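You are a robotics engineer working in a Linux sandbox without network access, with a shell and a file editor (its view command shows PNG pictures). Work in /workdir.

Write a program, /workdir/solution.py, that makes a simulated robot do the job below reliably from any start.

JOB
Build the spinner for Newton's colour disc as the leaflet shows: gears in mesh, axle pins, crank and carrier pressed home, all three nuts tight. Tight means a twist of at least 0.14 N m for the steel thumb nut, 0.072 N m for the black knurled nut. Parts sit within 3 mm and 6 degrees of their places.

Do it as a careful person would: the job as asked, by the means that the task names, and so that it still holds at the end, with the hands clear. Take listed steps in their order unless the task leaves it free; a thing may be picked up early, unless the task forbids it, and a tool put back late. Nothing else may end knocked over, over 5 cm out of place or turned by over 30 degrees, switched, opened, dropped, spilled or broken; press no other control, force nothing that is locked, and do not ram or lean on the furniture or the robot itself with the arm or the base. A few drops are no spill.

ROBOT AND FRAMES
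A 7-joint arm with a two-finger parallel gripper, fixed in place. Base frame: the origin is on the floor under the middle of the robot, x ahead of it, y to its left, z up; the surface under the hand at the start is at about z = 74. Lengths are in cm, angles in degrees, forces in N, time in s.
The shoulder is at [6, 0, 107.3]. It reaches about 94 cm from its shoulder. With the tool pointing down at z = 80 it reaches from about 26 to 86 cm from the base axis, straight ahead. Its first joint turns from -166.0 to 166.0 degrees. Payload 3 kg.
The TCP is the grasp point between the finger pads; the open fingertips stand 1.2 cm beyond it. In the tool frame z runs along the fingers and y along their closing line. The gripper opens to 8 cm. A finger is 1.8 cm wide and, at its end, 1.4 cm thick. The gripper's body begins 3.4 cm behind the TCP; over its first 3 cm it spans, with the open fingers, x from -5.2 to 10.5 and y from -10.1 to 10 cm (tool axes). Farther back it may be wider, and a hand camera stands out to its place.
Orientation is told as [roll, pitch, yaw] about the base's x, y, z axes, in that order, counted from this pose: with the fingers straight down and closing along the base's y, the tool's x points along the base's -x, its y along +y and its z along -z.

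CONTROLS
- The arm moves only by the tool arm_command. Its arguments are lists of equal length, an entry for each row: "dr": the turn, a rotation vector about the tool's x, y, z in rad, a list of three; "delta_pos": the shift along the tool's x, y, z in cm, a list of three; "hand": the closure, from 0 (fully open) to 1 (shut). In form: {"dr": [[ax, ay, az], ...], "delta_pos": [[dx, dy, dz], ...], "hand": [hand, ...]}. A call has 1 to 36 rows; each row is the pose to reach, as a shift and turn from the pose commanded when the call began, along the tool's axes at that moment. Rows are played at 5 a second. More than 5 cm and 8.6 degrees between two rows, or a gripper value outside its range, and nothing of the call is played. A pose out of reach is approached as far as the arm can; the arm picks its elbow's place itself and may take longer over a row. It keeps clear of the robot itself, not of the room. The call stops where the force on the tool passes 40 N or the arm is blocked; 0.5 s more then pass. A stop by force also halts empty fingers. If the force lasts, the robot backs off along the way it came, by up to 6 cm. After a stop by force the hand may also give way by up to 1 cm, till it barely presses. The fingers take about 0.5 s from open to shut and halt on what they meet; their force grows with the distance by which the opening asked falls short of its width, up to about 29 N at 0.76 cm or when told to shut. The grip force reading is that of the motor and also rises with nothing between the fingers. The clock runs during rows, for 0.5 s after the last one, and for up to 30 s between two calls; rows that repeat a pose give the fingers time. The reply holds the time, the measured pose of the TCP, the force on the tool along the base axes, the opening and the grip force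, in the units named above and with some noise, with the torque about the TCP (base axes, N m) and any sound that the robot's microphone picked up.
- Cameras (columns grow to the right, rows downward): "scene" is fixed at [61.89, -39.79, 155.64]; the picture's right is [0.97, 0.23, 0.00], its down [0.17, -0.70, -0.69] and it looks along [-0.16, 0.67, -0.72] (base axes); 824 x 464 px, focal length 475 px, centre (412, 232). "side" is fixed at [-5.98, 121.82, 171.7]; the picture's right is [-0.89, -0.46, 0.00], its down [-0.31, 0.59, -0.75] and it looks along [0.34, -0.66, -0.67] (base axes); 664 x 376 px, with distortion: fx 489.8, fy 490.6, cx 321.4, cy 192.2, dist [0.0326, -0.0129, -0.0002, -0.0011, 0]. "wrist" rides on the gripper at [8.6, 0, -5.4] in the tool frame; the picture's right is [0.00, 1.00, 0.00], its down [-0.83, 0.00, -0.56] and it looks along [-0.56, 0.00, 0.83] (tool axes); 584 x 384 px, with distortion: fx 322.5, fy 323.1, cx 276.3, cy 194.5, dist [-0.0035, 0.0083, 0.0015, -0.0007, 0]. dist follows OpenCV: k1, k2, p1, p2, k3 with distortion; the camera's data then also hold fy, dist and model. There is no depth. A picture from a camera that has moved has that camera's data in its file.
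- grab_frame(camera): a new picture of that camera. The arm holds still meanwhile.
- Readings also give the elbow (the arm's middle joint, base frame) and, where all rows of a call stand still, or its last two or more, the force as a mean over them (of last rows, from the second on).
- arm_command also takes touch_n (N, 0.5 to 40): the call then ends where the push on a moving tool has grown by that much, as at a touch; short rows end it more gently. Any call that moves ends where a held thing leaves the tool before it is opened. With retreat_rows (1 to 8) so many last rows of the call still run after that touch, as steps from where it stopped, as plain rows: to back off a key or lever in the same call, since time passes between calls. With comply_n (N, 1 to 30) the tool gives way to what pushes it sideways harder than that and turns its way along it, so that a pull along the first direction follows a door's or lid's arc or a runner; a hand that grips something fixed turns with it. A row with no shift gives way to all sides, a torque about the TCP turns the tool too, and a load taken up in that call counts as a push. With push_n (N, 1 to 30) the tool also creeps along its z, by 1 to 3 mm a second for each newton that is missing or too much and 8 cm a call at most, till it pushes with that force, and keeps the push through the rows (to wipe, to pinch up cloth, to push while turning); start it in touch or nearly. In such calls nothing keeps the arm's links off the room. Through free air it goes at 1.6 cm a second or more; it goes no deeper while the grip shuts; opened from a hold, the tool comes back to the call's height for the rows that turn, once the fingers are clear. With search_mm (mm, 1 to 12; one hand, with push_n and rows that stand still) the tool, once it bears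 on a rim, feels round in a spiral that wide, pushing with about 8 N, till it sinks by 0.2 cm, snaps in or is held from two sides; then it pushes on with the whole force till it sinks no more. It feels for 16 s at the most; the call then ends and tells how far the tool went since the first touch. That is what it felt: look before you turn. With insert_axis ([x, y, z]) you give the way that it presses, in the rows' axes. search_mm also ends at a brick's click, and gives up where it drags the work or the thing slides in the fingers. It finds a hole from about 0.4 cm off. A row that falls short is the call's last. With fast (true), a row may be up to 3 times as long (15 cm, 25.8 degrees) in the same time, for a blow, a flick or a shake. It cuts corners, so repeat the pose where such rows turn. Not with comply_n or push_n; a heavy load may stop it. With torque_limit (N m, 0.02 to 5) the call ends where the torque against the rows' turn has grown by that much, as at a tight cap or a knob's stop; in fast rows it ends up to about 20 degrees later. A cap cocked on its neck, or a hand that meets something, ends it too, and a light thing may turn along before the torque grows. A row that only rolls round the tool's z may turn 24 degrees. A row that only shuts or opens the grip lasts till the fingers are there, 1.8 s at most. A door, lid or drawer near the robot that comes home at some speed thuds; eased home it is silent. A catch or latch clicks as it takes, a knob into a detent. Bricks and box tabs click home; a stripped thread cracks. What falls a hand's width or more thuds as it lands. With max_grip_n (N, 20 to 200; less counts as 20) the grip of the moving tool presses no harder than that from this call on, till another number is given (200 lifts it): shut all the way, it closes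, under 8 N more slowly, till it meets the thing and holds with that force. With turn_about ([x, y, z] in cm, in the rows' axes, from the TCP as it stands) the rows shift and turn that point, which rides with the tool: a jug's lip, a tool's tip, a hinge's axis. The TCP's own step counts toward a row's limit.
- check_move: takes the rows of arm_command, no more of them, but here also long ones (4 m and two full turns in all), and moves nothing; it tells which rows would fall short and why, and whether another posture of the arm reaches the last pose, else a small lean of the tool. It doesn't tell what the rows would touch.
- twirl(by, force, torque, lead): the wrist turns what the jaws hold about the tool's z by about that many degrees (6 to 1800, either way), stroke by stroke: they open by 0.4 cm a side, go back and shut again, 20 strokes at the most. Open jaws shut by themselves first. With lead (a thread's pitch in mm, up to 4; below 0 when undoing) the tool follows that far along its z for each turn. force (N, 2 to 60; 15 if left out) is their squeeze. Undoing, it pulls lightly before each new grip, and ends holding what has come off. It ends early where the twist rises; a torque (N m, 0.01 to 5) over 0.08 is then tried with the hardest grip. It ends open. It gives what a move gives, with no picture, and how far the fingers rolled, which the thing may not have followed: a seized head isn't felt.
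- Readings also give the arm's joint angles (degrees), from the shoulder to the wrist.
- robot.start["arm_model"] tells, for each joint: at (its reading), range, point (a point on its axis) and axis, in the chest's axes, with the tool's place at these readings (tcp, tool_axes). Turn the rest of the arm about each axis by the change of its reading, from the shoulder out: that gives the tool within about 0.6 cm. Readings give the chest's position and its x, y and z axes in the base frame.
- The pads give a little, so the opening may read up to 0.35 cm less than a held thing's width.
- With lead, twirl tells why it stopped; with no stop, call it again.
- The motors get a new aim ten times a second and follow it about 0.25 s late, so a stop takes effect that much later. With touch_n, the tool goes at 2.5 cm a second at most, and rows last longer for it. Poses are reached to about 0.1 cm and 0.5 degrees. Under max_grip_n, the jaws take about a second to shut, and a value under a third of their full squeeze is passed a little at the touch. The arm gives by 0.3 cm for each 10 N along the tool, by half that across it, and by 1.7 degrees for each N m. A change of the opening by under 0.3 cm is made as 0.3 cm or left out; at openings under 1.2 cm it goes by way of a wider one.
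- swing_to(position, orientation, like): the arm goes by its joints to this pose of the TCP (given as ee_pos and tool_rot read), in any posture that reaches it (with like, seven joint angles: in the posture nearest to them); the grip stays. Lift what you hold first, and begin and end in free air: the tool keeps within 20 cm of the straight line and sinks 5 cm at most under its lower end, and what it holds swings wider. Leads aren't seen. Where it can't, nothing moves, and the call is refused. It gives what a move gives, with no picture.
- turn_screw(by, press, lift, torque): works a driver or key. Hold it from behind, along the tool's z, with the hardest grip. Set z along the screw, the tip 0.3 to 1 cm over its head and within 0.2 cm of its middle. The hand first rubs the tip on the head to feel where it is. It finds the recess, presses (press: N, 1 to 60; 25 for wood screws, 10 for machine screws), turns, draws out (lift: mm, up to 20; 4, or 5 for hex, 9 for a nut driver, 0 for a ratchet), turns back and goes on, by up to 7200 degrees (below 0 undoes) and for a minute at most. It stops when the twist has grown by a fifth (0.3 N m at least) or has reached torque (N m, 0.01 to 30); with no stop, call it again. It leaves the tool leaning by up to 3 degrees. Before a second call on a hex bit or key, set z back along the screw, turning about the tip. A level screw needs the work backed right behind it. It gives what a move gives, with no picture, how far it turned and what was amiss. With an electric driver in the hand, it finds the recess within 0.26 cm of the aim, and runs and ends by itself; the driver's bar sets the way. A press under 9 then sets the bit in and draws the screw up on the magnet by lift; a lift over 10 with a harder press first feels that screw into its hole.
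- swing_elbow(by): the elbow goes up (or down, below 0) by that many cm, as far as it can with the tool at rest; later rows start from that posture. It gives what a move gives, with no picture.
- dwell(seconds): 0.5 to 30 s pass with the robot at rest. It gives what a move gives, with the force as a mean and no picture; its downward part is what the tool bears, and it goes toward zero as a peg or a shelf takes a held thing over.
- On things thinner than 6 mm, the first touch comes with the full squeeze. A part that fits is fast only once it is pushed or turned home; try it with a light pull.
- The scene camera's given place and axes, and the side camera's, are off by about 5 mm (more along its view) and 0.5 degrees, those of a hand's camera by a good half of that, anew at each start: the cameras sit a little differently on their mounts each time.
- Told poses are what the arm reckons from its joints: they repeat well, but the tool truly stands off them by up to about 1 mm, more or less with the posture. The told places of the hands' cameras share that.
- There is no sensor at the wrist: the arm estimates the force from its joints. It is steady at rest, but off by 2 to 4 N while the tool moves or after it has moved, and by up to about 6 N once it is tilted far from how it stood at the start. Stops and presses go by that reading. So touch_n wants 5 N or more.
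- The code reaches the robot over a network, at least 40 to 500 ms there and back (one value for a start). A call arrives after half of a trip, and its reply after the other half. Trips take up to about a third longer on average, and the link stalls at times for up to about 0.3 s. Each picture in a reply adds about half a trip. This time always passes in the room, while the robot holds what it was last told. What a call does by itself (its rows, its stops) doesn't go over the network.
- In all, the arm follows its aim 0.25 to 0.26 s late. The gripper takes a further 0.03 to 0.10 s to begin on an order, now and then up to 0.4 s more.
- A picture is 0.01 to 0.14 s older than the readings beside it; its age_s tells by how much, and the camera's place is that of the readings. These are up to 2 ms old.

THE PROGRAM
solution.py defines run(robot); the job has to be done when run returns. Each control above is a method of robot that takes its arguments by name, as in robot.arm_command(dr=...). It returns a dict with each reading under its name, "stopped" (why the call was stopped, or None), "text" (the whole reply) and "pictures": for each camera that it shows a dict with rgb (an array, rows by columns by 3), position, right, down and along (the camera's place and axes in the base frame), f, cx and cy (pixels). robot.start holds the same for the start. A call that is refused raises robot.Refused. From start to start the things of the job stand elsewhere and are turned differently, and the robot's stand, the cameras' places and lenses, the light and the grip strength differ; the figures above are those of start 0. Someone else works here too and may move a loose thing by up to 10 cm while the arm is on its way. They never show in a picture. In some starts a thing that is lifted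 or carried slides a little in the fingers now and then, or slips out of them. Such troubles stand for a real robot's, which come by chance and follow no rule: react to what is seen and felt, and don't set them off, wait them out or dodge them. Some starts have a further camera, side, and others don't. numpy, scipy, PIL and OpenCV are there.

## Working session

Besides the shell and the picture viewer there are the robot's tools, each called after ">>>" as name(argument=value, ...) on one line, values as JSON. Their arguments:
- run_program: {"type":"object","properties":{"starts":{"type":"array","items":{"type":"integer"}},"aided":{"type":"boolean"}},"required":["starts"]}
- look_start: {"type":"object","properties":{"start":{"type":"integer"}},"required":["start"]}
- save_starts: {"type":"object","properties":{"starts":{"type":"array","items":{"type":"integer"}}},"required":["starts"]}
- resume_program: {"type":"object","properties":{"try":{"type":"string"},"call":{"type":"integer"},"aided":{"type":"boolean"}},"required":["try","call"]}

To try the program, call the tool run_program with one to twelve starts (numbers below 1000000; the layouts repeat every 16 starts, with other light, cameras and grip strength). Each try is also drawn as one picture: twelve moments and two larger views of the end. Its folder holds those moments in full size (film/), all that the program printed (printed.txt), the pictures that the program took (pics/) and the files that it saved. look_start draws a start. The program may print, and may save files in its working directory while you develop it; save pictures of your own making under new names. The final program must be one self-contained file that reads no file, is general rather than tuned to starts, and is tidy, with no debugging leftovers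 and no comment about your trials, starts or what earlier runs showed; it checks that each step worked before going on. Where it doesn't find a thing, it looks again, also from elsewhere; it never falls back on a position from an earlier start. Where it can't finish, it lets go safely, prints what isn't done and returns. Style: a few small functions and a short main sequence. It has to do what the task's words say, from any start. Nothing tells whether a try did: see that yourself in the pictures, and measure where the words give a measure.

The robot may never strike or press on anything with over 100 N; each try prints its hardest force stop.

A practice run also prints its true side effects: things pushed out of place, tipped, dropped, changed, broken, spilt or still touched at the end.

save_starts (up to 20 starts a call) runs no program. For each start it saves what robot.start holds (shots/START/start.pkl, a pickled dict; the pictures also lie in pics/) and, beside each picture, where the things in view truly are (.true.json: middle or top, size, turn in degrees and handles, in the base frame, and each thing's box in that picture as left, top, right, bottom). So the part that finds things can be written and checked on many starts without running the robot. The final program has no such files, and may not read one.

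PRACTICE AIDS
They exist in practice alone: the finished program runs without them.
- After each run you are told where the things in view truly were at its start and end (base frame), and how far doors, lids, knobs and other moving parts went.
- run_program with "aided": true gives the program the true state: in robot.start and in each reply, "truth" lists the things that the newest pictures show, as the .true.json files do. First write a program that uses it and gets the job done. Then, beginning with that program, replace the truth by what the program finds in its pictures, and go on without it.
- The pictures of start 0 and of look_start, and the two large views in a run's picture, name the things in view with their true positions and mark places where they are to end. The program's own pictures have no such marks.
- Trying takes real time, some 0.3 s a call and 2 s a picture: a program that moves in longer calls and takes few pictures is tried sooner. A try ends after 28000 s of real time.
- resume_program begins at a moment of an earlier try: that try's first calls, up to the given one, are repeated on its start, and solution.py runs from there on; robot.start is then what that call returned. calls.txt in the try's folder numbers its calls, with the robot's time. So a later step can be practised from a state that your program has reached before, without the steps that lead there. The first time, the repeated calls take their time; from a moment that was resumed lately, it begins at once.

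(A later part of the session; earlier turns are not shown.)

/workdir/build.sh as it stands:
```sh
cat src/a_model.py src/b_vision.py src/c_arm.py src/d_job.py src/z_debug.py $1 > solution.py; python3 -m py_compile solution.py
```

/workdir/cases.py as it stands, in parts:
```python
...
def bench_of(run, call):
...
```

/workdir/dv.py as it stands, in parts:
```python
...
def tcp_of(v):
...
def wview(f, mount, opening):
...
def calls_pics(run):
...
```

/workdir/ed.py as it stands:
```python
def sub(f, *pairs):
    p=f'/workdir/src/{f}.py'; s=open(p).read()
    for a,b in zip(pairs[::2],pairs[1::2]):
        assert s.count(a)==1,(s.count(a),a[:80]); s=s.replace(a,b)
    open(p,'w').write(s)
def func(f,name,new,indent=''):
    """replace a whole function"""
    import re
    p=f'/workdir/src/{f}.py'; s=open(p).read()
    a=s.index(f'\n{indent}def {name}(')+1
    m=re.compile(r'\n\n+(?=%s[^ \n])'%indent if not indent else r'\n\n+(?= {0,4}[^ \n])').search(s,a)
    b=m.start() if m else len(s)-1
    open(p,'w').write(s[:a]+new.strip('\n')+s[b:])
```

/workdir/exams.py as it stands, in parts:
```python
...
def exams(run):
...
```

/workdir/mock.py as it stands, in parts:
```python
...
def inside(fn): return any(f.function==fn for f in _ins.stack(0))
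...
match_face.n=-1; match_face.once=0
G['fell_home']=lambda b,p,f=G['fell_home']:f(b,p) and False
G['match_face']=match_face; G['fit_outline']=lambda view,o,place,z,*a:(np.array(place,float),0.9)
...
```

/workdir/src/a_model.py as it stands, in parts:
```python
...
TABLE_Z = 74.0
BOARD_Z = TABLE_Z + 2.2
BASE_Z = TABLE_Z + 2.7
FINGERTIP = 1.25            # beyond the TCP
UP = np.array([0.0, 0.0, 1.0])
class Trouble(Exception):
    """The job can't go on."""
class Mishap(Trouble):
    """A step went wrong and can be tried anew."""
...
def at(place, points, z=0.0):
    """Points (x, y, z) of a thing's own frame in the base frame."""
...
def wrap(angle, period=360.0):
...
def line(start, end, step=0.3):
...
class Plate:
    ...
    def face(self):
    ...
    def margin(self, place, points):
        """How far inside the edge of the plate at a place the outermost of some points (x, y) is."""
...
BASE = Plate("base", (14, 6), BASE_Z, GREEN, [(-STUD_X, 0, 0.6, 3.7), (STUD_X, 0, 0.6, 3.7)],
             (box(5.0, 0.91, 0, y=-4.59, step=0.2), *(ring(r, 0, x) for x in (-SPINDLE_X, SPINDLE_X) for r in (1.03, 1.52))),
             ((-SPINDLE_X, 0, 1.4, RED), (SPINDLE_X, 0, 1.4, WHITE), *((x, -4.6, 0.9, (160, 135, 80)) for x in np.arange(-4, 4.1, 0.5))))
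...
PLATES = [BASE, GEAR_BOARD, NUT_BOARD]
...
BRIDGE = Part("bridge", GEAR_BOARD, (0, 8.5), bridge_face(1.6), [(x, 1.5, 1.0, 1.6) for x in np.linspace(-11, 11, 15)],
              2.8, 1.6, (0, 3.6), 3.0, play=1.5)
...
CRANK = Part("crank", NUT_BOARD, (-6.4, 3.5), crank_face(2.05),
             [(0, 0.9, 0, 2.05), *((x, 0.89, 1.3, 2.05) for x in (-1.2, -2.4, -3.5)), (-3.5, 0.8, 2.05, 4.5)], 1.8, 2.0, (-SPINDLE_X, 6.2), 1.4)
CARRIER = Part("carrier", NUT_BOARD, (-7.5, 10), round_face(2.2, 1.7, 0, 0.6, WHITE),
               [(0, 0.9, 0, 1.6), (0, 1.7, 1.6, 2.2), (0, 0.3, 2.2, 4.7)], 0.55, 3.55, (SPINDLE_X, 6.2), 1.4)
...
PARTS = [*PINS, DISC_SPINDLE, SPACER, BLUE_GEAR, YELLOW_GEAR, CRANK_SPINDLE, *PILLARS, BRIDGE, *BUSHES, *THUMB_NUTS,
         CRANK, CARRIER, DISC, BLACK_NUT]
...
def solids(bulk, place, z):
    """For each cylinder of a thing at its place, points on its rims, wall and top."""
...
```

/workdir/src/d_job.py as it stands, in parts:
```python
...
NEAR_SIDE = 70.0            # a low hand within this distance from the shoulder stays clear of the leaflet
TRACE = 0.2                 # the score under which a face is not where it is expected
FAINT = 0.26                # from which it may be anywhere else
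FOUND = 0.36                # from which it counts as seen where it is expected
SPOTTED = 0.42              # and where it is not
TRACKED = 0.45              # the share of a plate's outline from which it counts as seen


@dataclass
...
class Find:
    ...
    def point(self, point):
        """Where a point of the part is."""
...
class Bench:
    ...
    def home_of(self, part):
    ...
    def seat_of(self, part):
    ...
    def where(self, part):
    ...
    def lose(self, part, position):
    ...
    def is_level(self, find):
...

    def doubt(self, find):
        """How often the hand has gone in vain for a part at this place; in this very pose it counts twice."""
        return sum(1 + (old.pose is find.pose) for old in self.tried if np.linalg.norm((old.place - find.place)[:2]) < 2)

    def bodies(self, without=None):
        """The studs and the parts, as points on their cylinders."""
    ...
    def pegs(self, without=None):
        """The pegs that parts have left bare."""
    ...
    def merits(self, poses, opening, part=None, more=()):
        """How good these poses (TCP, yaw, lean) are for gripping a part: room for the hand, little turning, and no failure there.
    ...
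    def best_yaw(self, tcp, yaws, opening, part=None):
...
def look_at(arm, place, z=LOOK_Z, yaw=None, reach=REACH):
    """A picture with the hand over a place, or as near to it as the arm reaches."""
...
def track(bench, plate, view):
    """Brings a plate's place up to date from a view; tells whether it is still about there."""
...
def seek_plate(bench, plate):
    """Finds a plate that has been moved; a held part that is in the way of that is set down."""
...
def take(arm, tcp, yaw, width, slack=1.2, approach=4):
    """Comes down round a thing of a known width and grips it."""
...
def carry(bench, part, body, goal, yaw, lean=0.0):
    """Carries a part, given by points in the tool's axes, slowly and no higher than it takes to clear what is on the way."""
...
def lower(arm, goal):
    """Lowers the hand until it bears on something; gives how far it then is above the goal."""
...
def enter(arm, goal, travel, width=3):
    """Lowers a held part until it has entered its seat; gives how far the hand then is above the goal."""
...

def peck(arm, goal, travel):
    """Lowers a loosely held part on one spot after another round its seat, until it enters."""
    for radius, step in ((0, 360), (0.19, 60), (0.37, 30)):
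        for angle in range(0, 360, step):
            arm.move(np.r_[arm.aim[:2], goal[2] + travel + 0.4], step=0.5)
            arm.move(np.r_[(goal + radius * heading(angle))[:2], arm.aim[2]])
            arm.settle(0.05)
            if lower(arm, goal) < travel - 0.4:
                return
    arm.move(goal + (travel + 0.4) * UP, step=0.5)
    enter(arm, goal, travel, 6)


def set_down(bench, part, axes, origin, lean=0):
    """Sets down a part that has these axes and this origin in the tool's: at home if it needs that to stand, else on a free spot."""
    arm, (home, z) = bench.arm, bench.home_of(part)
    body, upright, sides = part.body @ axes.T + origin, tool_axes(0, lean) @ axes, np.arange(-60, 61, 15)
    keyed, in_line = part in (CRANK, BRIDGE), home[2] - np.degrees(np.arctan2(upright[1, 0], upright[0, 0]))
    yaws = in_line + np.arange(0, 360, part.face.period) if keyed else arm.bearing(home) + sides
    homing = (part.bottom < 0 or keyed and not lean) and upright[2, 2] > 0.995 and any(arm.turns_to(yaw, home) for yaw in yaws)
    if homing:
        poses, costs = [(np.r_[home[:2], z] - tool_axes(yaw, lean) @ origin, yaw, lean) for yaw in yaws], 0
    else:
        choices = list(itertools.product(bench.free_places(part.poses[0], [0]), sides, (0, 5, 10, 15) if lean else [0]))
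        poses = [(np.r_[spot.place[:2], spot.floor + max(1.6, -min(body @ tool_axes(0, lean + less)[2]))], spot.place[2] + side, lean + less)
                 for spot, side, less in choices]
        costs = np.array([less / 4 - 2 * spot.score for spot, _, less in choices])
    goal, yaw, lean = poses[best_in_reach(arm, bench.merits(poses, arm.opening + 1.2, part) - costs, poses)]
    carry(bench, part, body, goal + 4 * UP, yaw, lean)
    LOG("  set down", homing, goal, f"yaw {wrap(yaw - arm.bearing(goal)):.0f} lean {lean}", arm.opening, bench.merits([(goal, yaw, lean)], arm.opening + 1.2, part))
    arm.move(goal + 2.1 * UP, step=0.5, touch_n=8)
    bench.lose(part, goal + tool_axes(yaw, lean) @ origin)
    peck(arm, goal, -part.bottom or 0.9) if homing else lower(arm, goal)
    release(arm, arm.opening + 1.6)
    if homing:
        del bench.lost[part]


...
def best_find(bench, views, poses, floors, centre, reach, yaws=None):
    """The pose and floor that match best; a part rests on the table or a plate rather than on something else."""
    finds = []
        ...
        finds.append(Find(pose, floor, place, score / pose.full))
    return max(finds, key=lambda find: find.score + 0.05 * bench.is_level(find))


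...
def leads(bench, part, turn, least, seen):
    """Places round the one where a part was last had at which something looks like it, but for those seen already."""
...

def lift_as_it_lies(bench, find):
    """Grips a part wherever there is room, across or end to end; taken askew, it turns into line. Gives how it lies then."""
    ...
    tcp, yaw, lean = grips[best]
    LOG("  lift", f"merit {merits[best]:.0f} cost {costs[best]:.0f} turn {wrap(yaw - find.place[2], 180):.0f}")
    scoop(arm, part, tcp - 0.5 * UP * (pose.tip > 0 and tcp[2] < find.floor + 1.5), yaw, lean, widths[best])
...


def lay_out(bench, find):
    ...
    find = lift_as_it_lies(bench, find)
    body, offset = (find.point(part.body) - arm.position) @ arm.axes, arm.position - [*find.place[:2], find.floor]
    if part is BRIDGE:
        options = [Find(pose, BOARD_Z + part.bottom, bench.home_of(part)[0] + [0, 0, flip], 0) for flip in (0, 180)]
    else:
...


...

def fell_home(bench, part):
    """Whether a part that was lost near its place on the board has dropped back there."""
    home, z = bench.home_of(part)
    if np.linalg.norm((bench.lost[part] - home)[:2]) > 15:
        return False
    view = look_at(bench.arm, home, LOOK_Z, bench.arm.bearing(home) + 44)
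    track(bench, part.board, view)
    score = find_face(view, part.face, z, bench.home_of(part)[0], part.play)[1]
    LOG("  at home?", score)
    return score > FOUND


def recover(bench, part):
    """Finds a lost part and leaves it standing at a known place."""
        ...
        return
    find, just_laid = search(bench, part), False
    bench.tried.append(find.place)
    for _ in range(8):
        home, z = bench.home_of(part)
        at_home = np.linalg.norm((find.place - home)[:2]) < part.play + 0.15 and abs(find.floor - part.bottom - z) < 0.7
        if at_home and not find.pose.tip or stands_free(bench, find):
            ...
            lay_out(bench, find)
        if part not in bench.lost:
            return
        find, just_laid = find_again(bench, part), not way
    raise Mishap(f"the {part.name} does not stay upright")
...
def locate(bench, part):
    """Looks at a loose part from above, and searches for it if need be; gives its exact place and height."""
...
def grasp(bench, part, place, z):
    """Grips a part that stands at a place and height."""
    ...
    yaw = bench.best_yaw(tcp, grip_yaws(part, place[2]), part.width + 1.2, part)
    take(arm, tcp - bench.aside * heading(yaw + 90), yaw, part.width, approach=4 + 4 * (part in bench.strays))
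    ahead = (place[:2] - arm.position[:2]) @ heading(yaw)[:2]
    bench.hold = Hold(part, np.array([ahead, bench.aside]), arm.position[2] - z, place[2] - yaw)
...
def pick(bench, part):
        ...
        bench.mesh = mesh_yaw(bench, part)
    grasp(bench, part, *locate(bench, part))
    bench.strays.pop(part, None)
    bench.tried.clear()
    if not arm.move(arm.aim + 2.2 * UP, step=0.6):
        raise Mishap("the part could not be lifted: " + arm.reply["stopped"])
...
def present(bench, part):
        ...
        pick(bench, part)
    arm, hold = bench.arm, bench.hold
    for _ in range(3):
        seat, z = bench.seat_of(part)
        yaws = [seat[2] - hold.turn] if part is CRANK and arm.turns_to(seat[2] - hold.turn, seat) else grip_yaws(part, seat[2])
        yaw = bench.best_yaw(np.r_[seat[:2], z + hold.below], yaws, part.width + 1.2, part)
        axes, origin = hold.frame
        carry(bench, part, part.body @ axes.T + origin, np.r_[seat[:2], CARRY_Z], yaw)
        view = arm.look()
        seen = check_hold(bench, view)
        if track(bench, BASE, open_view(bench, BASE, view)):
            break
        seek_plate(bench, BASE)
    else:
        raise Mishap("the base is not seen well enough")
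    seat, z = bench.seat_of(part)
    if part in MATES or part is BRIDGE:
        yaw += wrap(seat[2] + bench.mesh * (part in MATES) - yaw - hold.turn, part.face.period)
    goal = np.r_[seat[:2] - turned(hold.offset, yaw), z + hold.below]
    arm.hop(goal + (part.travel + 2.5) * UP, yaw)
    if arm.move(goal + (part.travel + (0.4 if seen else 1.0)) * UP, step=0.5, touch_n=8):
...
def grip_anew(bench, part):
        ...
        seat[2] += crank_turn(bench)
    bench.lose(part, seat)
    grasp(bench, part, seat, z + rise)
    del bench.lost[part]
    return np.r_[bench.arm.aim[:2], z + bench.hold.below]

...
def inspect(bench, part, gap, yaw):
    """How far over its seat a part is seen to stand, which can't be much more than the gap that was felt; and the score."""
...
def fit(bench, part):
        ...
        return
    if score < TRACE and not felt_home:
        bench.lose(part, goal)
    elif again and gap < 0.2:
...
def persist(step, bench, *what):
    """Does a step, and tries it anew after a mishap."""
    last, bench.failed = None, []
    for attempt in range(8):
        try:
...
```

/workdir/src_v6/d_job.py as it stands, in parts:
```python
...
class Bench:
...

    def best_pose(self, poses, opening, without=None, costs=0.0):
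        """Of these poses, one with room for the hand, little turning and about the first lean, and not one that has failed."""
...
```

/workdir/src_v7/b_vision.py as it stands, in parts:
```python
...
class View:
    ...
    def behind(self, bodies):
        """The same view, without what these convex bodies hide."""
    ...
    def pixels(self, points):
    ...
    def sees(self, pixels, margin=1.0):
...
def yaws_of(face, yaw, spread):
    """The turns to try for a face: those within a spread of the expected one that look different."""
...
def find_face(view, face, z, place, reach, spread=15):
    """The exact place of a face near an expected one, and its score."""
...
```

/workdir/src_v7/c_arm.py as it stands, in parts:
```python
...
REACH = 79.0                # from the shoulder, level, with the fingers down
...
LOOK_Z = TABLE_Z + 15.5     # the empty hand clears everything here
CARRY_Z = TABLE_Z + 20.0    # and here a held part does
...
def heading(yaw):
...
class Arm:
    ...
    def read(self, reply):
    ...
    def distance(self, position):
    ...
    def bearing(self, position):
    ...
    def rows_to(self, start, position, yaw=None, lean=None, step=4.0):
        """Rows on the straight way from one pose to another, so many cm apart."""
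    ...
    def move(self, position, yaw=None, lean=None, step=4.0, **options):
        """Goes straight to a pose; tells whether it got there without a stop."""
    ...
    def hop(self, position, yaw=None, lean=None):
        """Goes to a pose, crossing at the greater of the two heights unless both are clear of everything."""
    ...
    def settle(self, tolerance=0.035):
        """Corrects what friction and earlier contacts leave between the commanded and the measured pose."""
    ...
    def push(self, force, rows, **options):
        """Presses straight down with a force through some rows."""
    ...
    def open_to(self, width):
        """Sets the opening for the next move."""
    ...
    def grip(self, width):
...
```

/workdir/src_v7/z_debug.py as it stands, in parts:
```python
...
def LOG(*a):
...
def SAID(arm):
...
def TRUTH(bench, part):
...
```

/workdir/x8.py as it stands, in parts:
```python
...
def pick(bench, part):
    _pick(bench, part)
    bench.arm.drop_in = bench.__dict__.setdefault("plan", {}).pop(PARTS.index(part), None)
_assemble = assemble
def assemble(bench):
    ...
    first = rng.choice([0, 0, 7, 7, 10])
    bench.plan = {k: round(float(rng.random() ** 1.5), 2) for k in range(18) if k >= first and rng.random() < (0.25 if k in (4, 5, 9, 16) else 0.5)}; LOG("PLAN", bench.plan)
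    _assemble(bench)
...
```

```bash
cd /workdir && python3 - <<'E'
from ed import *
f='d_job'
func(f,'peck','''def peck(arm, goal, travel):
    """Lowers a loosely held part on one spot after another round its seat, until it enters."""
    spots = [radius * heading(angle) for radius, step in ((0, 360), (0.19, 60), (0.37, 30)) for angle in range(0, 360, step)]
    for spot in spots:
        arm.move(np.r_[(goal + spot)[:2], arm.aim[2]])
        arm.settle(0.05)
        gap = lower(arm, goal)
        if gap < travel - 0.4:
            return
        arm.move(np.r_[arm.aim[:2], goal[2] + gap + 0.45], step=0.5)
    arm.move(np.r_[goal[:2], arm.aim[2]])
    enter(arm, goal, travel, 6)
''')
sub(f,'peck(arm, goal, -part.bottom or 0.9) if homing else lower(arm, goal)','''if homing:
        peck(arm, goal, 0.85 if keyed else 1.4)
    else:
        lower(arm, goal)''')
func(f,'examine','''def best_pose(bench, part, finds):
    """The likeliest of some finds: a part rests on a level floor rather than on something else, and not as was assumed in vain."""
    level = 0.12 if part.top < 1.5 else 0.05
    best = max(finds, key=lambda find: find.score + level * (bench.is_level(find) and find.pose in part.poses) - 0.04 * bench.doubt(find))
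    LOG("    examine", best.place, best.pose.tip, *[f"| {f.pose.tip}: +{f.floor - TABLE_Z:.2f} {f.score:.2f}" for f in finds], TRUTH(bench, part))
    return best


def look_round(bench, spot, z, known):
    """Pictures of a spot from three sides, without the known bodies."""
    arm = bench.arm
    views = [look_at(arm, spot, z, arm.bearing(spot) + turn, NEAR_SIDE + 2).behind(known) for turn in (-75, 45, 165)]
    for plate, view in itertools.product(PLATES, views):
        if plate.gap(bench.places[plate], spot[:2]) < 6:
            track(bench, plate, view)
    return views


def examine(bench, part, lead):
    """How a part lies near a lead, on the table or a plate or leaning on its edge."""
    views, finds = look_round(bench, lead, LOOK_Z + 2, bench.bodies(part) + bench.pegs(part)), []
    near_edge = min(abs(plate.margin(bench.places[plate], lead[:2])) for plate in PLATES) < 8
    floors = TABLE_Z + np.array([0, 0.45, 0.9, 1.35, 1.8, 2.2, 2.7, 3.15, 3.6, 4.05])
    for pose in part.poses + part.leaning * bool(near_edge):
        place = best_find(bench, views, [pose], floors[[0, 3, 5, 7] if pose in part.poses else [0, 5]], lead, 4).place
        finds.append(best_find(bench, views, [pose], floors, place, 1, yaws_of(pose, place[2], 4.5)))
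    return best_pose(bench, part, finds)


def examine_top(bench, part, lead):
    """How a part lies near a lead on top of the fitted parts."""
    twins = [body for twin in bench.fitted if twin.name == part.name for body in solids(twin.bulk, *bench.where(twin))]
    views, finds = look_round(bench, lead, LOOK_Z + 7, twins), []
    top = max(part.seat[1] + part.face.z for part in bench.fitted)
    for pose in part.poses:
        rough = best_find(bench, views, [pose], BASE_Z + np.arange(1.2, top + 0.5, 0.55), lead, 7)
        finds.append(best_find(bench, views, [pose], rough.floor + np.arange(-0.5, 0.6, 0.25), rough.place, 1, yaws_of(pose, rough.place[2], 4.5)))
    return best_pose(bench, part, finds)
''')
sub(f,'''    """The pose and floor that match best; a part rests on the table or a plate rather than on something else."""''','''    """The pose and floor that match best."""''',
'''    return max(finds, key=lambda find: find.score + 0.05 * bench.is_level(find))''','''    return max(finds, key=bench.likelihood)''',
'''    def doubt(self, find):
        """How often the hand has gone in vain for a part at this place; in this very pose it counts twice."""
        return sum(1 + (old.pose is find.pose) for old in self.tried if np.linalg.norm((old.place - find.place)[:2]) < 2)
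''','''    def likelihood(self, find):
        """A find's score, raised if it rests level on a floor, and lowered for each time that the hand has gone for it in vain."""
        part = find.pose.part
        level = (0.12 if part.top < 1.5 else 0.05) * (self.is_level(find) and find.pose in part.poses)
        return find.score + level - sum(0.03 + 0.05 * (old.pose is find.pose)
                                        for old in self.tried if np.linalg.norm((old.place - find.place)[:2]) < 2)
''')
func(f,'best_pose','''def best_pose(bench, part, finds):
    best = max(finds, key=bench.likelihood)
    LOG("    examine", best.place, best.pose.tip, *[f"| {f.pose.tip}: +{f.floor - TABLE_Z:.2f} {f.score:.2f}" for f in finds], TRUTH(bench, part))
    return best
''')
func(f,'search','''def on_seat(bench, part):
    """Whether a part that was lost over its seat has dropped onto it; it then counts as fitted, but not as home."""
    seat = bench.seat_of(part)[0]
    if np.linalg.norm((bench.lost[part] - seat)[:2]) > 3:
        return False
    look_at(bench.arm, seat)
    rise, score = inspect(bench, part, 3, seat[2])
    if score > FOUND and rise > SUNK:
        del bench.lost[part]
        bench.fitted[part] = rise
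    return part in bench.fitted


def search(bench, part):
    """Finds a lost part: the first clear match, or the best one after looking all round twice."""
    finds, seen, last = [], [], bench.lost[part]

    def promise(find):
        tries = sum(np.linalg.norm((old.place - find.place)[:2]) < 2 for old in bench.tried)
        return find.score - 0.04 * tries - 0.002 * max(np.linalg.norm((last - find.place)[:2]) - 10, 0)
    for turn, least in ((0, SPOTTED - 0.03), (90, FAINT)):
        for lead in leads(bench, part, turn, least, seen):
            finds.append(examine(bench, part, lead))
            if promise(finds[-1]) > SPOTTED:
                return finds[-1]
        if not turn and on_seat(bench, part):
            raise Mishap(f"the {part.name} has dropped onto its seat")
        if not turn and len(bench.fitted) > 3 and BASE.gap(bench.places[BASE], last[:2]) < 2:
            finds.append(examine_top(bench, part, last))
            if promise(finds[-1]) > SPOTTED + 0.08:
                return finds[-1]
    finds = [find for find in finds if find.score > FAINT]
    if not finds:
        raise Trouble(f"the {part.name} was not found")
    return max(finds, key=promise)
''')
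sub(f,'''TRACKED = 0.45              # the share of a plate's outline from which it counts as seen
''','''TRACKED = 0.45              # the share of a plate's outline from which it counts as seen
SUNK = -0.4                 # a part that is lower than this against its seat is beside it
''',
'''    find, just_laid = search(bench, part), False
    bench.tried.append(find.place)
    for _ in range(8):
        home, z = bench.home_of(part)
''','''    find, just_laid = search(bench, part), False
    for _ in range(8):
        bench.tried.append(find)
        home, z = bench.home_of(part)
''',
'''        if part not in bench.lost:
            return
        find, just_laid''','''        bench.tried.pop()
        if part not in bench.lost:
            return
        find, just_laid''',
'''    take(arm, tcp - bench.aside * heading(yaw + 90), yaw, part.width, approach=4 + 4 * (part in bench.strays))
''','''    approach = 8 if part in bench.strays else 4
    bench.lose(part, place)
    take(arm, tcp - bench.aside * heading(yaw + 90), yaw, part.width, approach=approach)
    del bench.lost[part]
''',
'''    bench.strays.pop(part, None)
    bench.tried.clear()
''','',
'''    bench.lose(part, seat)
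    grasp(bench, part, seat, z + rise)
    del bench.lost[part]
''','''    grasp(bench, part, seat, z + rise)
''',
'''    if score < TRACE and not felt_home:
''','''    if not felt_home and (score < TRACE or rise < SUNK):
''',
'''    last, bench.failed = None, []
    for attempt in range(8):''','''    last, bench.failed, bench.tried = None, [], []
    for attempt in range(12):''',
'''    LOG("  lift", f"merit''','''    if part is BRIDGE and merits[best] < 0:
        drag_clear(bench, find)
        raise Mishap("the bridge lay too close to something")
    LOG("  lift", f"merit''',
'''def lift_as_it_lies(bench, find):''','''def drag_clear(bench, find):
    """Draws a flat part sideways under the shut fingertips, to where the fingers have more room round it."""
    arm, part = bench.arm, find.pose.part
    tcp, yaws = find.point(part.top * UP) + FINGERTIP * UP, find.place[2] + np.array([0, 180])
    way = max((side * heading(find.place[2] + 90) for side in (-3, 3)),
              key=lambda way: bench.merits([(tcp + way - 0.5 * UP, yaw, 0) for yaw in yaws], part.width + 2, part).max())
    arm.open_to(0.2)
    arm.hop(np.r_[tcp[:2], LOOK_Z], bench.best_yaw(tcp, find.place[2] + np.arange(0, 360, 30), 0.2, part), 0)
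    if arm.move(tcp + UP, step=0.5, touch_n=9) and lower(arm, tcp) < 0.5:
        arm.push(8, arm.rows_to(arm.pose, arm.aim + way, step=0.2))
    LOG("  dragged", way, arm.position - tcp, arm.force, SAID(arm))
    bench.lose(part, arm.position)


def lift_as_it_lies(bench, find):''')
E
sh build.sh && (python3 mock.py 11 2>&1 | tail -3; tail -3 /tmp/mock/log.txt)
```

```text
Not done: the disc spindle does not stay upright. Still to fit: axle pin, axle pin, disc spindle, spacer, blue gear, yellow gear, crank spindle, pillar, pillar, bridge, bush, bush, thumb nut, thumb nut, crank, carrier, colour disc, black nut
robot s 4507 pics 374 cpu 381
  MISHAP the disc spindle does not stay upright [63.81 38.1  91.5 ] 8.0 #1942 t=4500.4 
NOT DONE the disc spindle does not stay upright
END [] #1944 t=4506.5 
```

```bash
cd /workdir && python3 - <<'E'
from ed import *
f='d_job'
func(f,'fell_home','''def fell_home(bench, part):
    """Whether a part that was lost near its place on the board is there."""
    home = bench.home_of(part)[0]
    if np.linalg.norm((bench.lost[part] - home)[:2]) > 15:
        return False
    view = look_at(bench.arm, home, LOOK_Z, bench.arm.bearing(home) + 44)
    if not track(bench, part.board, view):
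        seek_plate(bench, part.board)
        view = look_at(bench.arm, bench.home_of(part)[0], LOOK_Z, bench.arm.bearing(home) + 44)
    score = find_face(view, part.face, BOARD_Z, bench.home_of(part)[0], part.play)[1]
    LOG("  at home?", score)
    return score > FOUND
''')
sub(f,'''    grasp(bench, part, *locate(bench, part))
''','''    grasp(bench, part, *locate(bench, part))
    bench.tried.clear()
''','''    last, bench.failed, bench.tried = None, [], []
''','''    last, bench.failed = None, []
''')
E
sh build.sh && (python3 mock.py 0 2>&1 | tail -3; tail -3 /tmp/mock/log.txt); cat > t28.py <<'E'
# offline: examine_top on the recorded pictures of 86 and 80
from cases import *
import dv,time
def go(run,call,a,b,last):
    bench,m=bench_of(run,call); part=CRANK; bench.lose(part,np.array(last)); vs=[]
    for c,f in calls_pics(run):
        if a<=c<=b:
            v=wview(f,m,8.0); tcp,T=tcp_of(v); u=v.pixels([[*last[:2],84]])
            if v.sees(u,30)[0]: vs.append((np.linalg.norm(v.origin[:2]-last[:2]),np.degrees(np.arctan2(*(v.origin[:2]-last[:2])[::-1])),c,v))
    pick=[]
    for d,ang,c,v in sorted(vs,key=lambda t:abs(t[0]-9)):
        if all(abs(wrap(ang-p[1]))>60 for p in pick): pick.append((d,ang,c,v))
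    print([(round(d),round(a),c) for d,a,c,v in pick[:3]])
    dv.look_round=lambda *a:[p[3] for p in pick[:3]]
    t=time.time(); f=dv.examine_top(bench,part,np.r_[last[:2],0]); print(f.place,f.floor,time.time()-t)
go('025_start86',398,398,700,np.array([47.37,45.75]))
go('025_start80',662,655,760,np.array([49.4,30.7]))
E
python3 t28.py
```

```text
Not done: the disc spindle does not stay upright. Still to fit: axle pin, axle pin, disc spindle, spacer, blue gear, yellow gear, crank spindle, pillar, pillar, bridge, bush, bush, thumb nut, thumb nut, crank, carrier, colour disc, black nut
robot s 4494 pics 374 cpu 350
  MISHAP the disc spindle does not stay upright [56.12 35.97 91.5 ] 8.0 #1942 t=4487.4 
NOT DONE the disc spindle does not stay upright
END [] #1944 t=4493.7 
[(9, 122, 440), (8, -135, 578), (10, -19, 513)]
    examine [ 47.67  43.7  142.5 ] 0 | 0: +8.00 0.56 | 21: +7.45 0.33 | 90: +4.15 0.19 | 90: +8.35 0.13 | 146: +7.75 0.17 
[ 47.67  43.7  142.5 ] 82.0 92.25779986381531
[(9, -140, 680), (9, 39, 659), (7, -41, 753)]
    examine [ 48.49  29.74 216.  ] 21 | 0: +8.55 0.46 | 21: +9.40 0.66 | 90: +4.75 0.25 | 90: +4.50 0.29 | 146: +4.20 0.23 
[ 48.49  29.74 216.  ] 83.4 92.63052654266357
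```

```bash
cd /workdir && cat mock.py | head -90; sed -n 12,40p /tmp/mock/log.txt | cut -c1-160
```

```text
"""dev: a kinematic stand-in for the robot with stubbed vision, to catch plain errors. mock.py LAYOUT"""
import sys,pickle,numpy as np,inspect as _ins,os,time
from scipy.spatial.transform import Rotation as Ro
lay=int(sys.argv[1]); L=pickle.load(open('/workdir/layouts.pkl','rb'))[lay]
start=pickle.load(open(f'/workdir/shots/{lay}/start.pkl','rb'))
code=open('/workdir/solution.py').read(); os.makedirs('/tmp/mock',exist_ok=True); os.chdir('/tmp/mock')
G={'__name__':'sol'}; sys.modules['sol']=type(sys)('sol'); G=sys.modules['sol'].__dict__
exec(compile(code,'solution.py','exec'),G)
FD=G['FINGERS_DOWN']; vals=list(L.values()) if isinstance(L,dict) else list(L)
TRUE={p:np.array(v,float)[:3] for p,v in zip(G['PLATES'],vals[:3])}
def up(name):
    for f in _ins.stack(0)[1:]:
        if name in f.frame.f_locals: return f.frame.f_locals[name]
def inside(fn): return any(f.function==fn for f in _ins.stack(0))
class Robot:
    class Refused(Exception): pass
    def __init__(s):
        s.start=start; s.p=np.array(start['ee_pos'],float); s.A=Ro.from_euler('xyz',start['tool_rot'],degrees=True).as_matrix()@FD; s.op=8.; s.t=0; s.pics=0; s.h=0
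    def rep(s,stopped=None,text=''):
        return {'ee_pos':s.p.tolist(),'tool_rot':Ro.from_matrix(s.A@FD).as_euler('xyz',degrees=True).tolist(),'wrist_force':[0,0,0],'wrist_torque':[0,0,0],'opening':s.op,'stopped':stopped,'text':text,'time_s':round(s.t,1),'joint angles':[]}
    def arm_command(s,dr,delta_pos,hand,**o):
        assert 1<=len(dr)<=36
        d=np.vstack([[0,0,0],delta_pos]); r=Ro.from_rotvec(np.vstack([[0,0,0],dr])); w=(r[:-1].inv()*r[1:]).as_rotvec(degrees=True); st=np.linalg.norm(np.diff(d,axis=0),axis=1)
        for a,b in zip(w,st):
            pure=b<1e-6 and np.hypot(*a[:2])<1e-4
            if b>5 or np.linalg.norm(a)>(24 if pure else 8.6): print('REFUSED',a,b,[f.function for f in _ins.stack(0)][1:7]); raise s.Refused('row')
        s.t+=0.2*len(dr)+0.8
        if inside('slide') and s.h==1 and hand[-1]==1: TRUE[up('plate')][:2]+=(s.A@d[-1])[:2]
        s.p=s.p+s.A@d[-1]; s.A=s.A@r[-1].as_matrix()
        if hand[-1]<1: s.op=8*(1-hand[-1])
        elif s.h<1: s.op=0 if inside('play_drop') and not inside('grip') else (up('width') if inside('take') or inside('scoop') else up('part').width) 
        if hand[-1]==1 and s.h<1 and inside('grip'):
            fr=[f for f in _ins.stack(0) if f.function in('take','scoop','wind_back')][0].frame.f_locals; s.op=(fr['width'] if 'width' in fr else fr['part'].width)-0.05
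        s.h=hand[-1]
        if inside('lower'): s.p[2]+=0.5; return s.rep("stopped in row 3: the commanded pose now lies on the row's line")
        if o.get('torque_limit',1)<0.2: return s.rep('stopped: torque')
        return s.rep(text='heard: snap' if o.get('push_n',0)>=15 else '')
    def check_move(s,dr,delta_pos,hand):
        assert 1<=len(dr)<=36; return {'text':'every row is in reach'}
    def twirl(s,**o): s.t+=30; s.op+=0.8; s.h=0.5; return s.rep('the twist rose to the torque')
    def grab_frame(s,camera):
        s.pics+=1; s.t+=0.5; c=dict(start['pictures']['wrist']); C=np.array([[0,1,0],[-0.8315,0,-0.5556],[-0.5556,0,0.8315]]); 
        c['right'],c['down'],c['along']=(C@s.A.T).tolist(); c['position']=(s.p+s.A@[8.6,0,-5.4]).tolist()
        return {'pictures':{'wrist':c}}
G['spot_plate']=lambda view,plate,*a,**k:(TRUE[plate].copy(),0.8)
G['find_plate']=lambda view,plate,*a:(TRUE[plate].copy(),0.9)
G['fit_mount']=lambda views,place:(np.zeros(6),place,0.1)
def match_face(views,face,z,centre,reach,yaws):
    b=up('bench'); part=up('part')
    if inside('take_stock') and not inside('locate'): return np.array(centre,float),(0.1 if part is G['DISC_SPINDLE'] else 0.6)
    if inside('best_find'): return np.r_[centre[:2],yaws[len(yaws)//2]],0.5+0.1*((face.tip>0)!=(part in STOOD))
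    if inside('crank_turn'): match_face.n+=1; return np.r_[centre[:2],centre[2]+(140,40,0,0,0)[match_face.n]],0.5
    if inside('take_stock') and b.at_home(part) and not match_face.once>1: match_face.once+=1; return np.array(centre,float),0.1
    return np.array(centre,float),0.6
STOOD=set(); _su=G['stand_up']
def su(b,f): _su(b,f); STOOD.add(f.pose.part)
G['stand_up']=su
match_face.n=-1; match_face.once=0
G['fell_home']=lambda b,p,f=G['fell_home']:f(b,p) and False
G['match_face']=match_face; G['fit_outline']=lambda view,o,place,z,*a:(np.array(place,float),0.9)
r=Robot(); t=time.time(); G['run'](r); G['_LOG'].flush(); print('robot s',round(r.t),'pics',r.pics,'cpu',round(time.time()-t))
  stock axle pin 0.6
  stock axle pin 0.6
  stock disc spindle 0.1
    gear board [0. 0. 0.] 0.90 of 0.61
  disc spindle seen [0. 0. 0.] 0.10 yaw 39
    gear board [0. 0. 0.] 0.90 of 0.35
  disc spindle seen [0. 0. 0.] 0.10 yaw 129
    gear board [0. 0. 0.] 0.90 of 0.61
  at home? 0.6
  SEARCH disc spindle [28.92 46.42] 100 76.45 [ 28.92  46.42 180.  ] 0.81
    gear board [0. 0. 0.] 0.90 of 0.42
    gear board [0. 0. 0.] 0.90 of 0.70
    gear board [0. 0. 0.] 0.90 of 0.31
    examine [ 28.92  46.42 180.  ] 100 | 0: +2.20 0.68 | 100: +2.20 0.81 | 62: +0.00 0.81 | 80: +0.00 0.81 | 120: +0.00 0.81 
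  way up -43.65 116.27 True
  lift merit 24 cost 0 turn 0
  scoop [-0. -0.  0.] 0.75 of 0.8 yaw 114 lean 0 #43 t=83.7 
  carry 14 [81 81 81 80 80 80 80 80 82 80 80 80 80 81]
  lay [54.12 34.54 77.55] -179.99 0.75 merit 16 margin 3.5
  lower [-0. -0.  0.] [0. 0. 0.] #46 t=92.9 
    base [0. 0. 0.] 0.90 of 0.95
    base [0. 0. 0.] 0.90 of 0.87
    base [0. 0. 0.] 0.90 of 0.92
    examine [ 56.12  35.97 180.  ] 100 | 0: +2.70 0.68 | 100: +2.70 0.81 | 62: +0.00 0.81 | 80: +0.00 0.81 | 120: +0.00 0.81 
  way up -56.56 144.32 True
  lift merit 24 cost 0 turn 0
  scoop [-0. -0.  0.] 0.75 of 0.8 yaw -36 lean 0 #62 t=133.2 
  carry 6 [80 80 80 80 80 81]
  lay [55.16 35.28 77.55] -179.99 0.75 merit 17 margin 3.5
```

```bash
cd /workdir && cp solution.py /tmp/sol_new.py && cat src_v7/a_model.py src_v7/b_vision.py src_v7/c_arm.py src_v7/d_job.py src_v7/z_debug.py > solution.py && (timeout 100 python3 mock.py 0 | tail -2; grep "lay\|way up" /tmp/mock/log.txt | head -6); cp /tmp/sol_new.py solution.py; (timeout 30 python3 mock.py 3 | tail -2; grep "lay\|way up" /tmp/mock/log.txt | head -6)
```

```text
  way up -43.65 116.27 True
  lay [54.12 34.54 77.55] -179.99 0.75 merit 16 margin 3.5
  way up -56.56 144.32 True
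  lay [55.16 35.28 77.55] -179.99 0.75 merit 17 margin 3.5
  way up -56.56 144.32 True
  lay [55.16 35.28 77.55] -179.99 0.75 merit 17 margin 3.5
robot s 982 pics 89 cpu 24
  way up -6.36 106.07 True
  lay [46.77 42.76 77.55] -179.99 0.75 merit 16 margin 2.6
  way up 19.57 133.62 True
```

```bash
cd /workdir && python3 - <<'E'
import glob,re
for f in sorted(glob.glob('runs/025_*/log.txt')):
    L=open(f).read().split('\n'); name='';out=[]
    for i,l in enumerate(L):
        m=re.search(r'SEARCH (.*?) \[',l)
        if m: name=m[1]
        m=re.search(r'^  lay .*merit (\S+) margin (\S+)',l)
        if m and 'nut' not in name:
            nxt=[k.split()[2][:5] for k in L[i+1:i+9] if 'way up' in k]
            out.append(f'{name[:9]} {m[1]}/{m[2]}>{nxt[:1] and nxt[0]}')
    print(f[14:16],'; '.join(out))
E
```

```text
80 bush 66/5.0>-inf; bush 66/5.0>22.8; crank 67/4.9>23.24; crank 66/4.9>23.31
81 bush 65/5.0>22.77
82 crank spi 61/3.3>23.52; crank spi 59/3.2>23.26
83 pillar 66/5.0>22.63; bush 67/5.0>23.35
84 pillar 34/4.5>22.58; pillar 66/5.0>22.46; pillar 65/4.7>23.07
85 
86 
87 
88 axle pin 10/0.7>-15.3; axle pin 10/0.7>-23.9; axle pin 10/1.4>24.65; axle pin 57/1.9>24.66; disc spin 49/0.4>24.23
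91 disc spin 56/2.7>21.75
92 pillar 48/2.7>23.64
95 disc spin 53/0.9>24.72; axle pin 59/2.5>24.72; axle pin 12/1.7>24.32; disc spin 15/0.8>24.47; bridge 25/0.0>[]; bush 44/5.0>-12.5; bush 66/5.0>22.23; crank 67/4.7>23.61; crank 67/4.9>23.88; colour di 28/1.7>[]
```

```bash
cd /workdir && python3 - <<'E'
from ed import *
sub('d_job','''    body, offset = (find.point(part.body) - arm.position) @ arm.axes, arm.position - [*find.place[:2], find.floor]
''','''    body = (find.point(part.body) - arm.position) @ arm.axes
    offset = np.r_[(arm.position - find.place)[:2], max(arm.position[2] - find.floor, FINGERTIP + 0.1)]
''')
E
cat > x10.py <<'E'
exec(X8)
E
python3 - <<'E'
s=open('/workdir/x8.py').read()
s=s.replace('''    bench.arm.drop_in = bench.__dict__.setdefault("plan", {}).pop(PARTS.index(part), None)
''','''    arm, hold = bench.arm, bench.hold
    f = bench.__dict__.setdefault("plan", {}).pop(PARTS.index(part), None)
    arm.drop_in = f if f is None or f < 1 else None
    if f is not None and f >= 1:
        seat, z = bench.seat_of(part)
        if part is BRIDGE:
            spots = [bench.spot(BASE, 0, side * 8.0) for side in (-1, 1)]
            spot = max(spots, key=lambda s: min(p.gap(bench.places[p], at(s, line((-12, 0, 0), (12, 0, 0))[:, :3])[:, :2]) for p in PLATES[1:]) - 10 * (arm.distance(s) > REACH - 1))
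            tcp = np.r_[spot[:2], BASE_Z + 3.2]
        else:
            tcp = np.r_[bench.spot(BASE, part.seat[0] - np.sign(part.seat[0]) * 2.4, 0)[:2], BASE_Z + 8.2 + hold.below - part.bottom]
        yaw = bench.best_yaw(tcp, seat[2] + np.array([0, 180]), part.width + 1.2, part)
        axes, origin = hold.frame
        carry(bench, part, part.body @ axes.T + origin, np.r_[tcp[:2], CARRY_Z], yaw)
        arm.move(tcp if part is BRIDGE or part in (CARRIER, CRANK) else tcp - 2.2 * UP, step=0.5, touch_n=7)
        arm.grip(arm.opening + 1.0); arm.move(np.r_[arm.aim[:2], CARRY_Z]); arm.grip(0); arm.opening = 0.0
        LOG("  DROPPED special at", tcp)
        raise Mishap("dropped on purpose")
''')
s=s.replace('''rng.random() < (0.25 if k in (4, 5, 9, 16) else 0.5)}; LOG("PLAN", bench.plan)''','''rng.random() < (0.5 if k in (10, 12, 13, 14, 15, 17) else 0.15)}
    bench.plan[int(rng.choice([9, 9, 9, 11, 13, 14, 15]))] = 1
    LOG("PLAN", bench.plan)''')
open('/workdir/x10.py','w').write(s)
E
sh build.sh x10.py && rm -rf src_v8 && cp -r src src_v8 && (timeout 200 python3 mock.py 3 | tail -2; grep "PLAN\|DROPPED\|Error\|NOT DONE\|dragged" /tmp/mock/log.txt | head -20; tail -2 /tmp/mock/log.txt)
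```

```text
CRASH
robot s 428 pics 55 cpu 14
PLAN {11: 0.25, 12: 0.19, 13: 0.05, 14: 0.4, 15: 0.12, 17: 0.31, 9: 1}
IndexError: list index out of range
IndexError: list index out of range
```

```bash
cd /workdir && tail -22 /tmp/mock/log.txt | cut -c1-200
```

```text
  File "solution.py", line 1928, in pick
    arm.grip(arm.opening + 1.0); arm.move(np.r_[arm.aim[:2], CARRY_Z]); arm.grip(0); arm.opening = 0.0
                                                                        ~~~~~~~~^^^
  File "solution.py", line 762, in grip
    self.play([self.pose])
    ~~~~~~~~~^^^^^^^^^^^^^
  File "solution.py", line 1900, in play_drop
    if f is None or o or not (rows[-1][2] > CARRY_Z - 0.1 and len(rows) > 3): return _play(self, rows, **o)
                                                                                     ~~~~~^^^^^^^^^^^^^^^^^
  File "solution.py", line 668, in play
    self.call(self.robot.arm_command, **self.command(rows), **options)
    ~~~~~~~~~^^^^^^^^^^^^^^^^^^^^^^^^^^^^^^^^^^^^^^^^^^^^^^^^^^^^^^^^^
  File "solution.py", line 662, in call
    self.read(control(**arguments))
              ~~~~~~~^^^^^^^^^^^^^
  File "solution.py", line 1856, in call
    out = f(**kw)
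  File "/workdir/mock.py", line 33, in arm_command
    fr=[f for f in _ins.stack(0) if f.function in('take','scoop','wind_back')][0].frame.f_locals; s.op=(fr['width'] if 'width' in fr else fr['part'].width)-0.05
       ~~~~~~~~~~~~~~~~~~~~~~~~~~~~~~~~~~~~~~~~~~~~~~~~~~~~~~~~~~~~~~~~~~~~~~~^^^
IndexError: list index out of range
```

```bash
cd /workdir && python3 - <<'E'
s=open('mock.py').read()
s=s.replace("if hand[-1]==1 and s.h<1 and inside('grip'):","if hand[-1]==1 and s.h<1 and inside('grip') and any(map(inside,('take','scoop','wind_back'))):")
open('mock.py','w').write(s)
E
(timeout 400 python3 mock.py 3 | tail -2; grep "PLAN\|DROPPED\|Error\|NOT DONE\|dragged" /tmp/mock/log.txt | head -20; tail -2 /tmp/mock/log.txt)
```

```text
Not done: dev limit. Still to fit: bush, thumb nut, thumb nut, crank, carrier, colour disc, black nut
robot s 2341 pics 216 cpu 215
PLAN {11: 0.25, 12: 0.19, 13: 0.05, 14: 0.4, 15: 0.12, 17: 0.31, 9: 1}
  DROPPED special at [53.49 39.79 79.9 ]
  dragged [ 3. -0. -0.] [3. 0. 0.] [0. 0. 0.] #243 t=463.1 
  dragged [ 3. -0. -0.] [3. 0. 0.] [0. 0. 0.] #259 t=500.3 
  DROPPED at [62.98 15.61 82.02] 4 of 18 #309 t=597.4 
NOT DONE dev limit
NOT DONE dev limit
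END [] #1132 t=2340.5 
```

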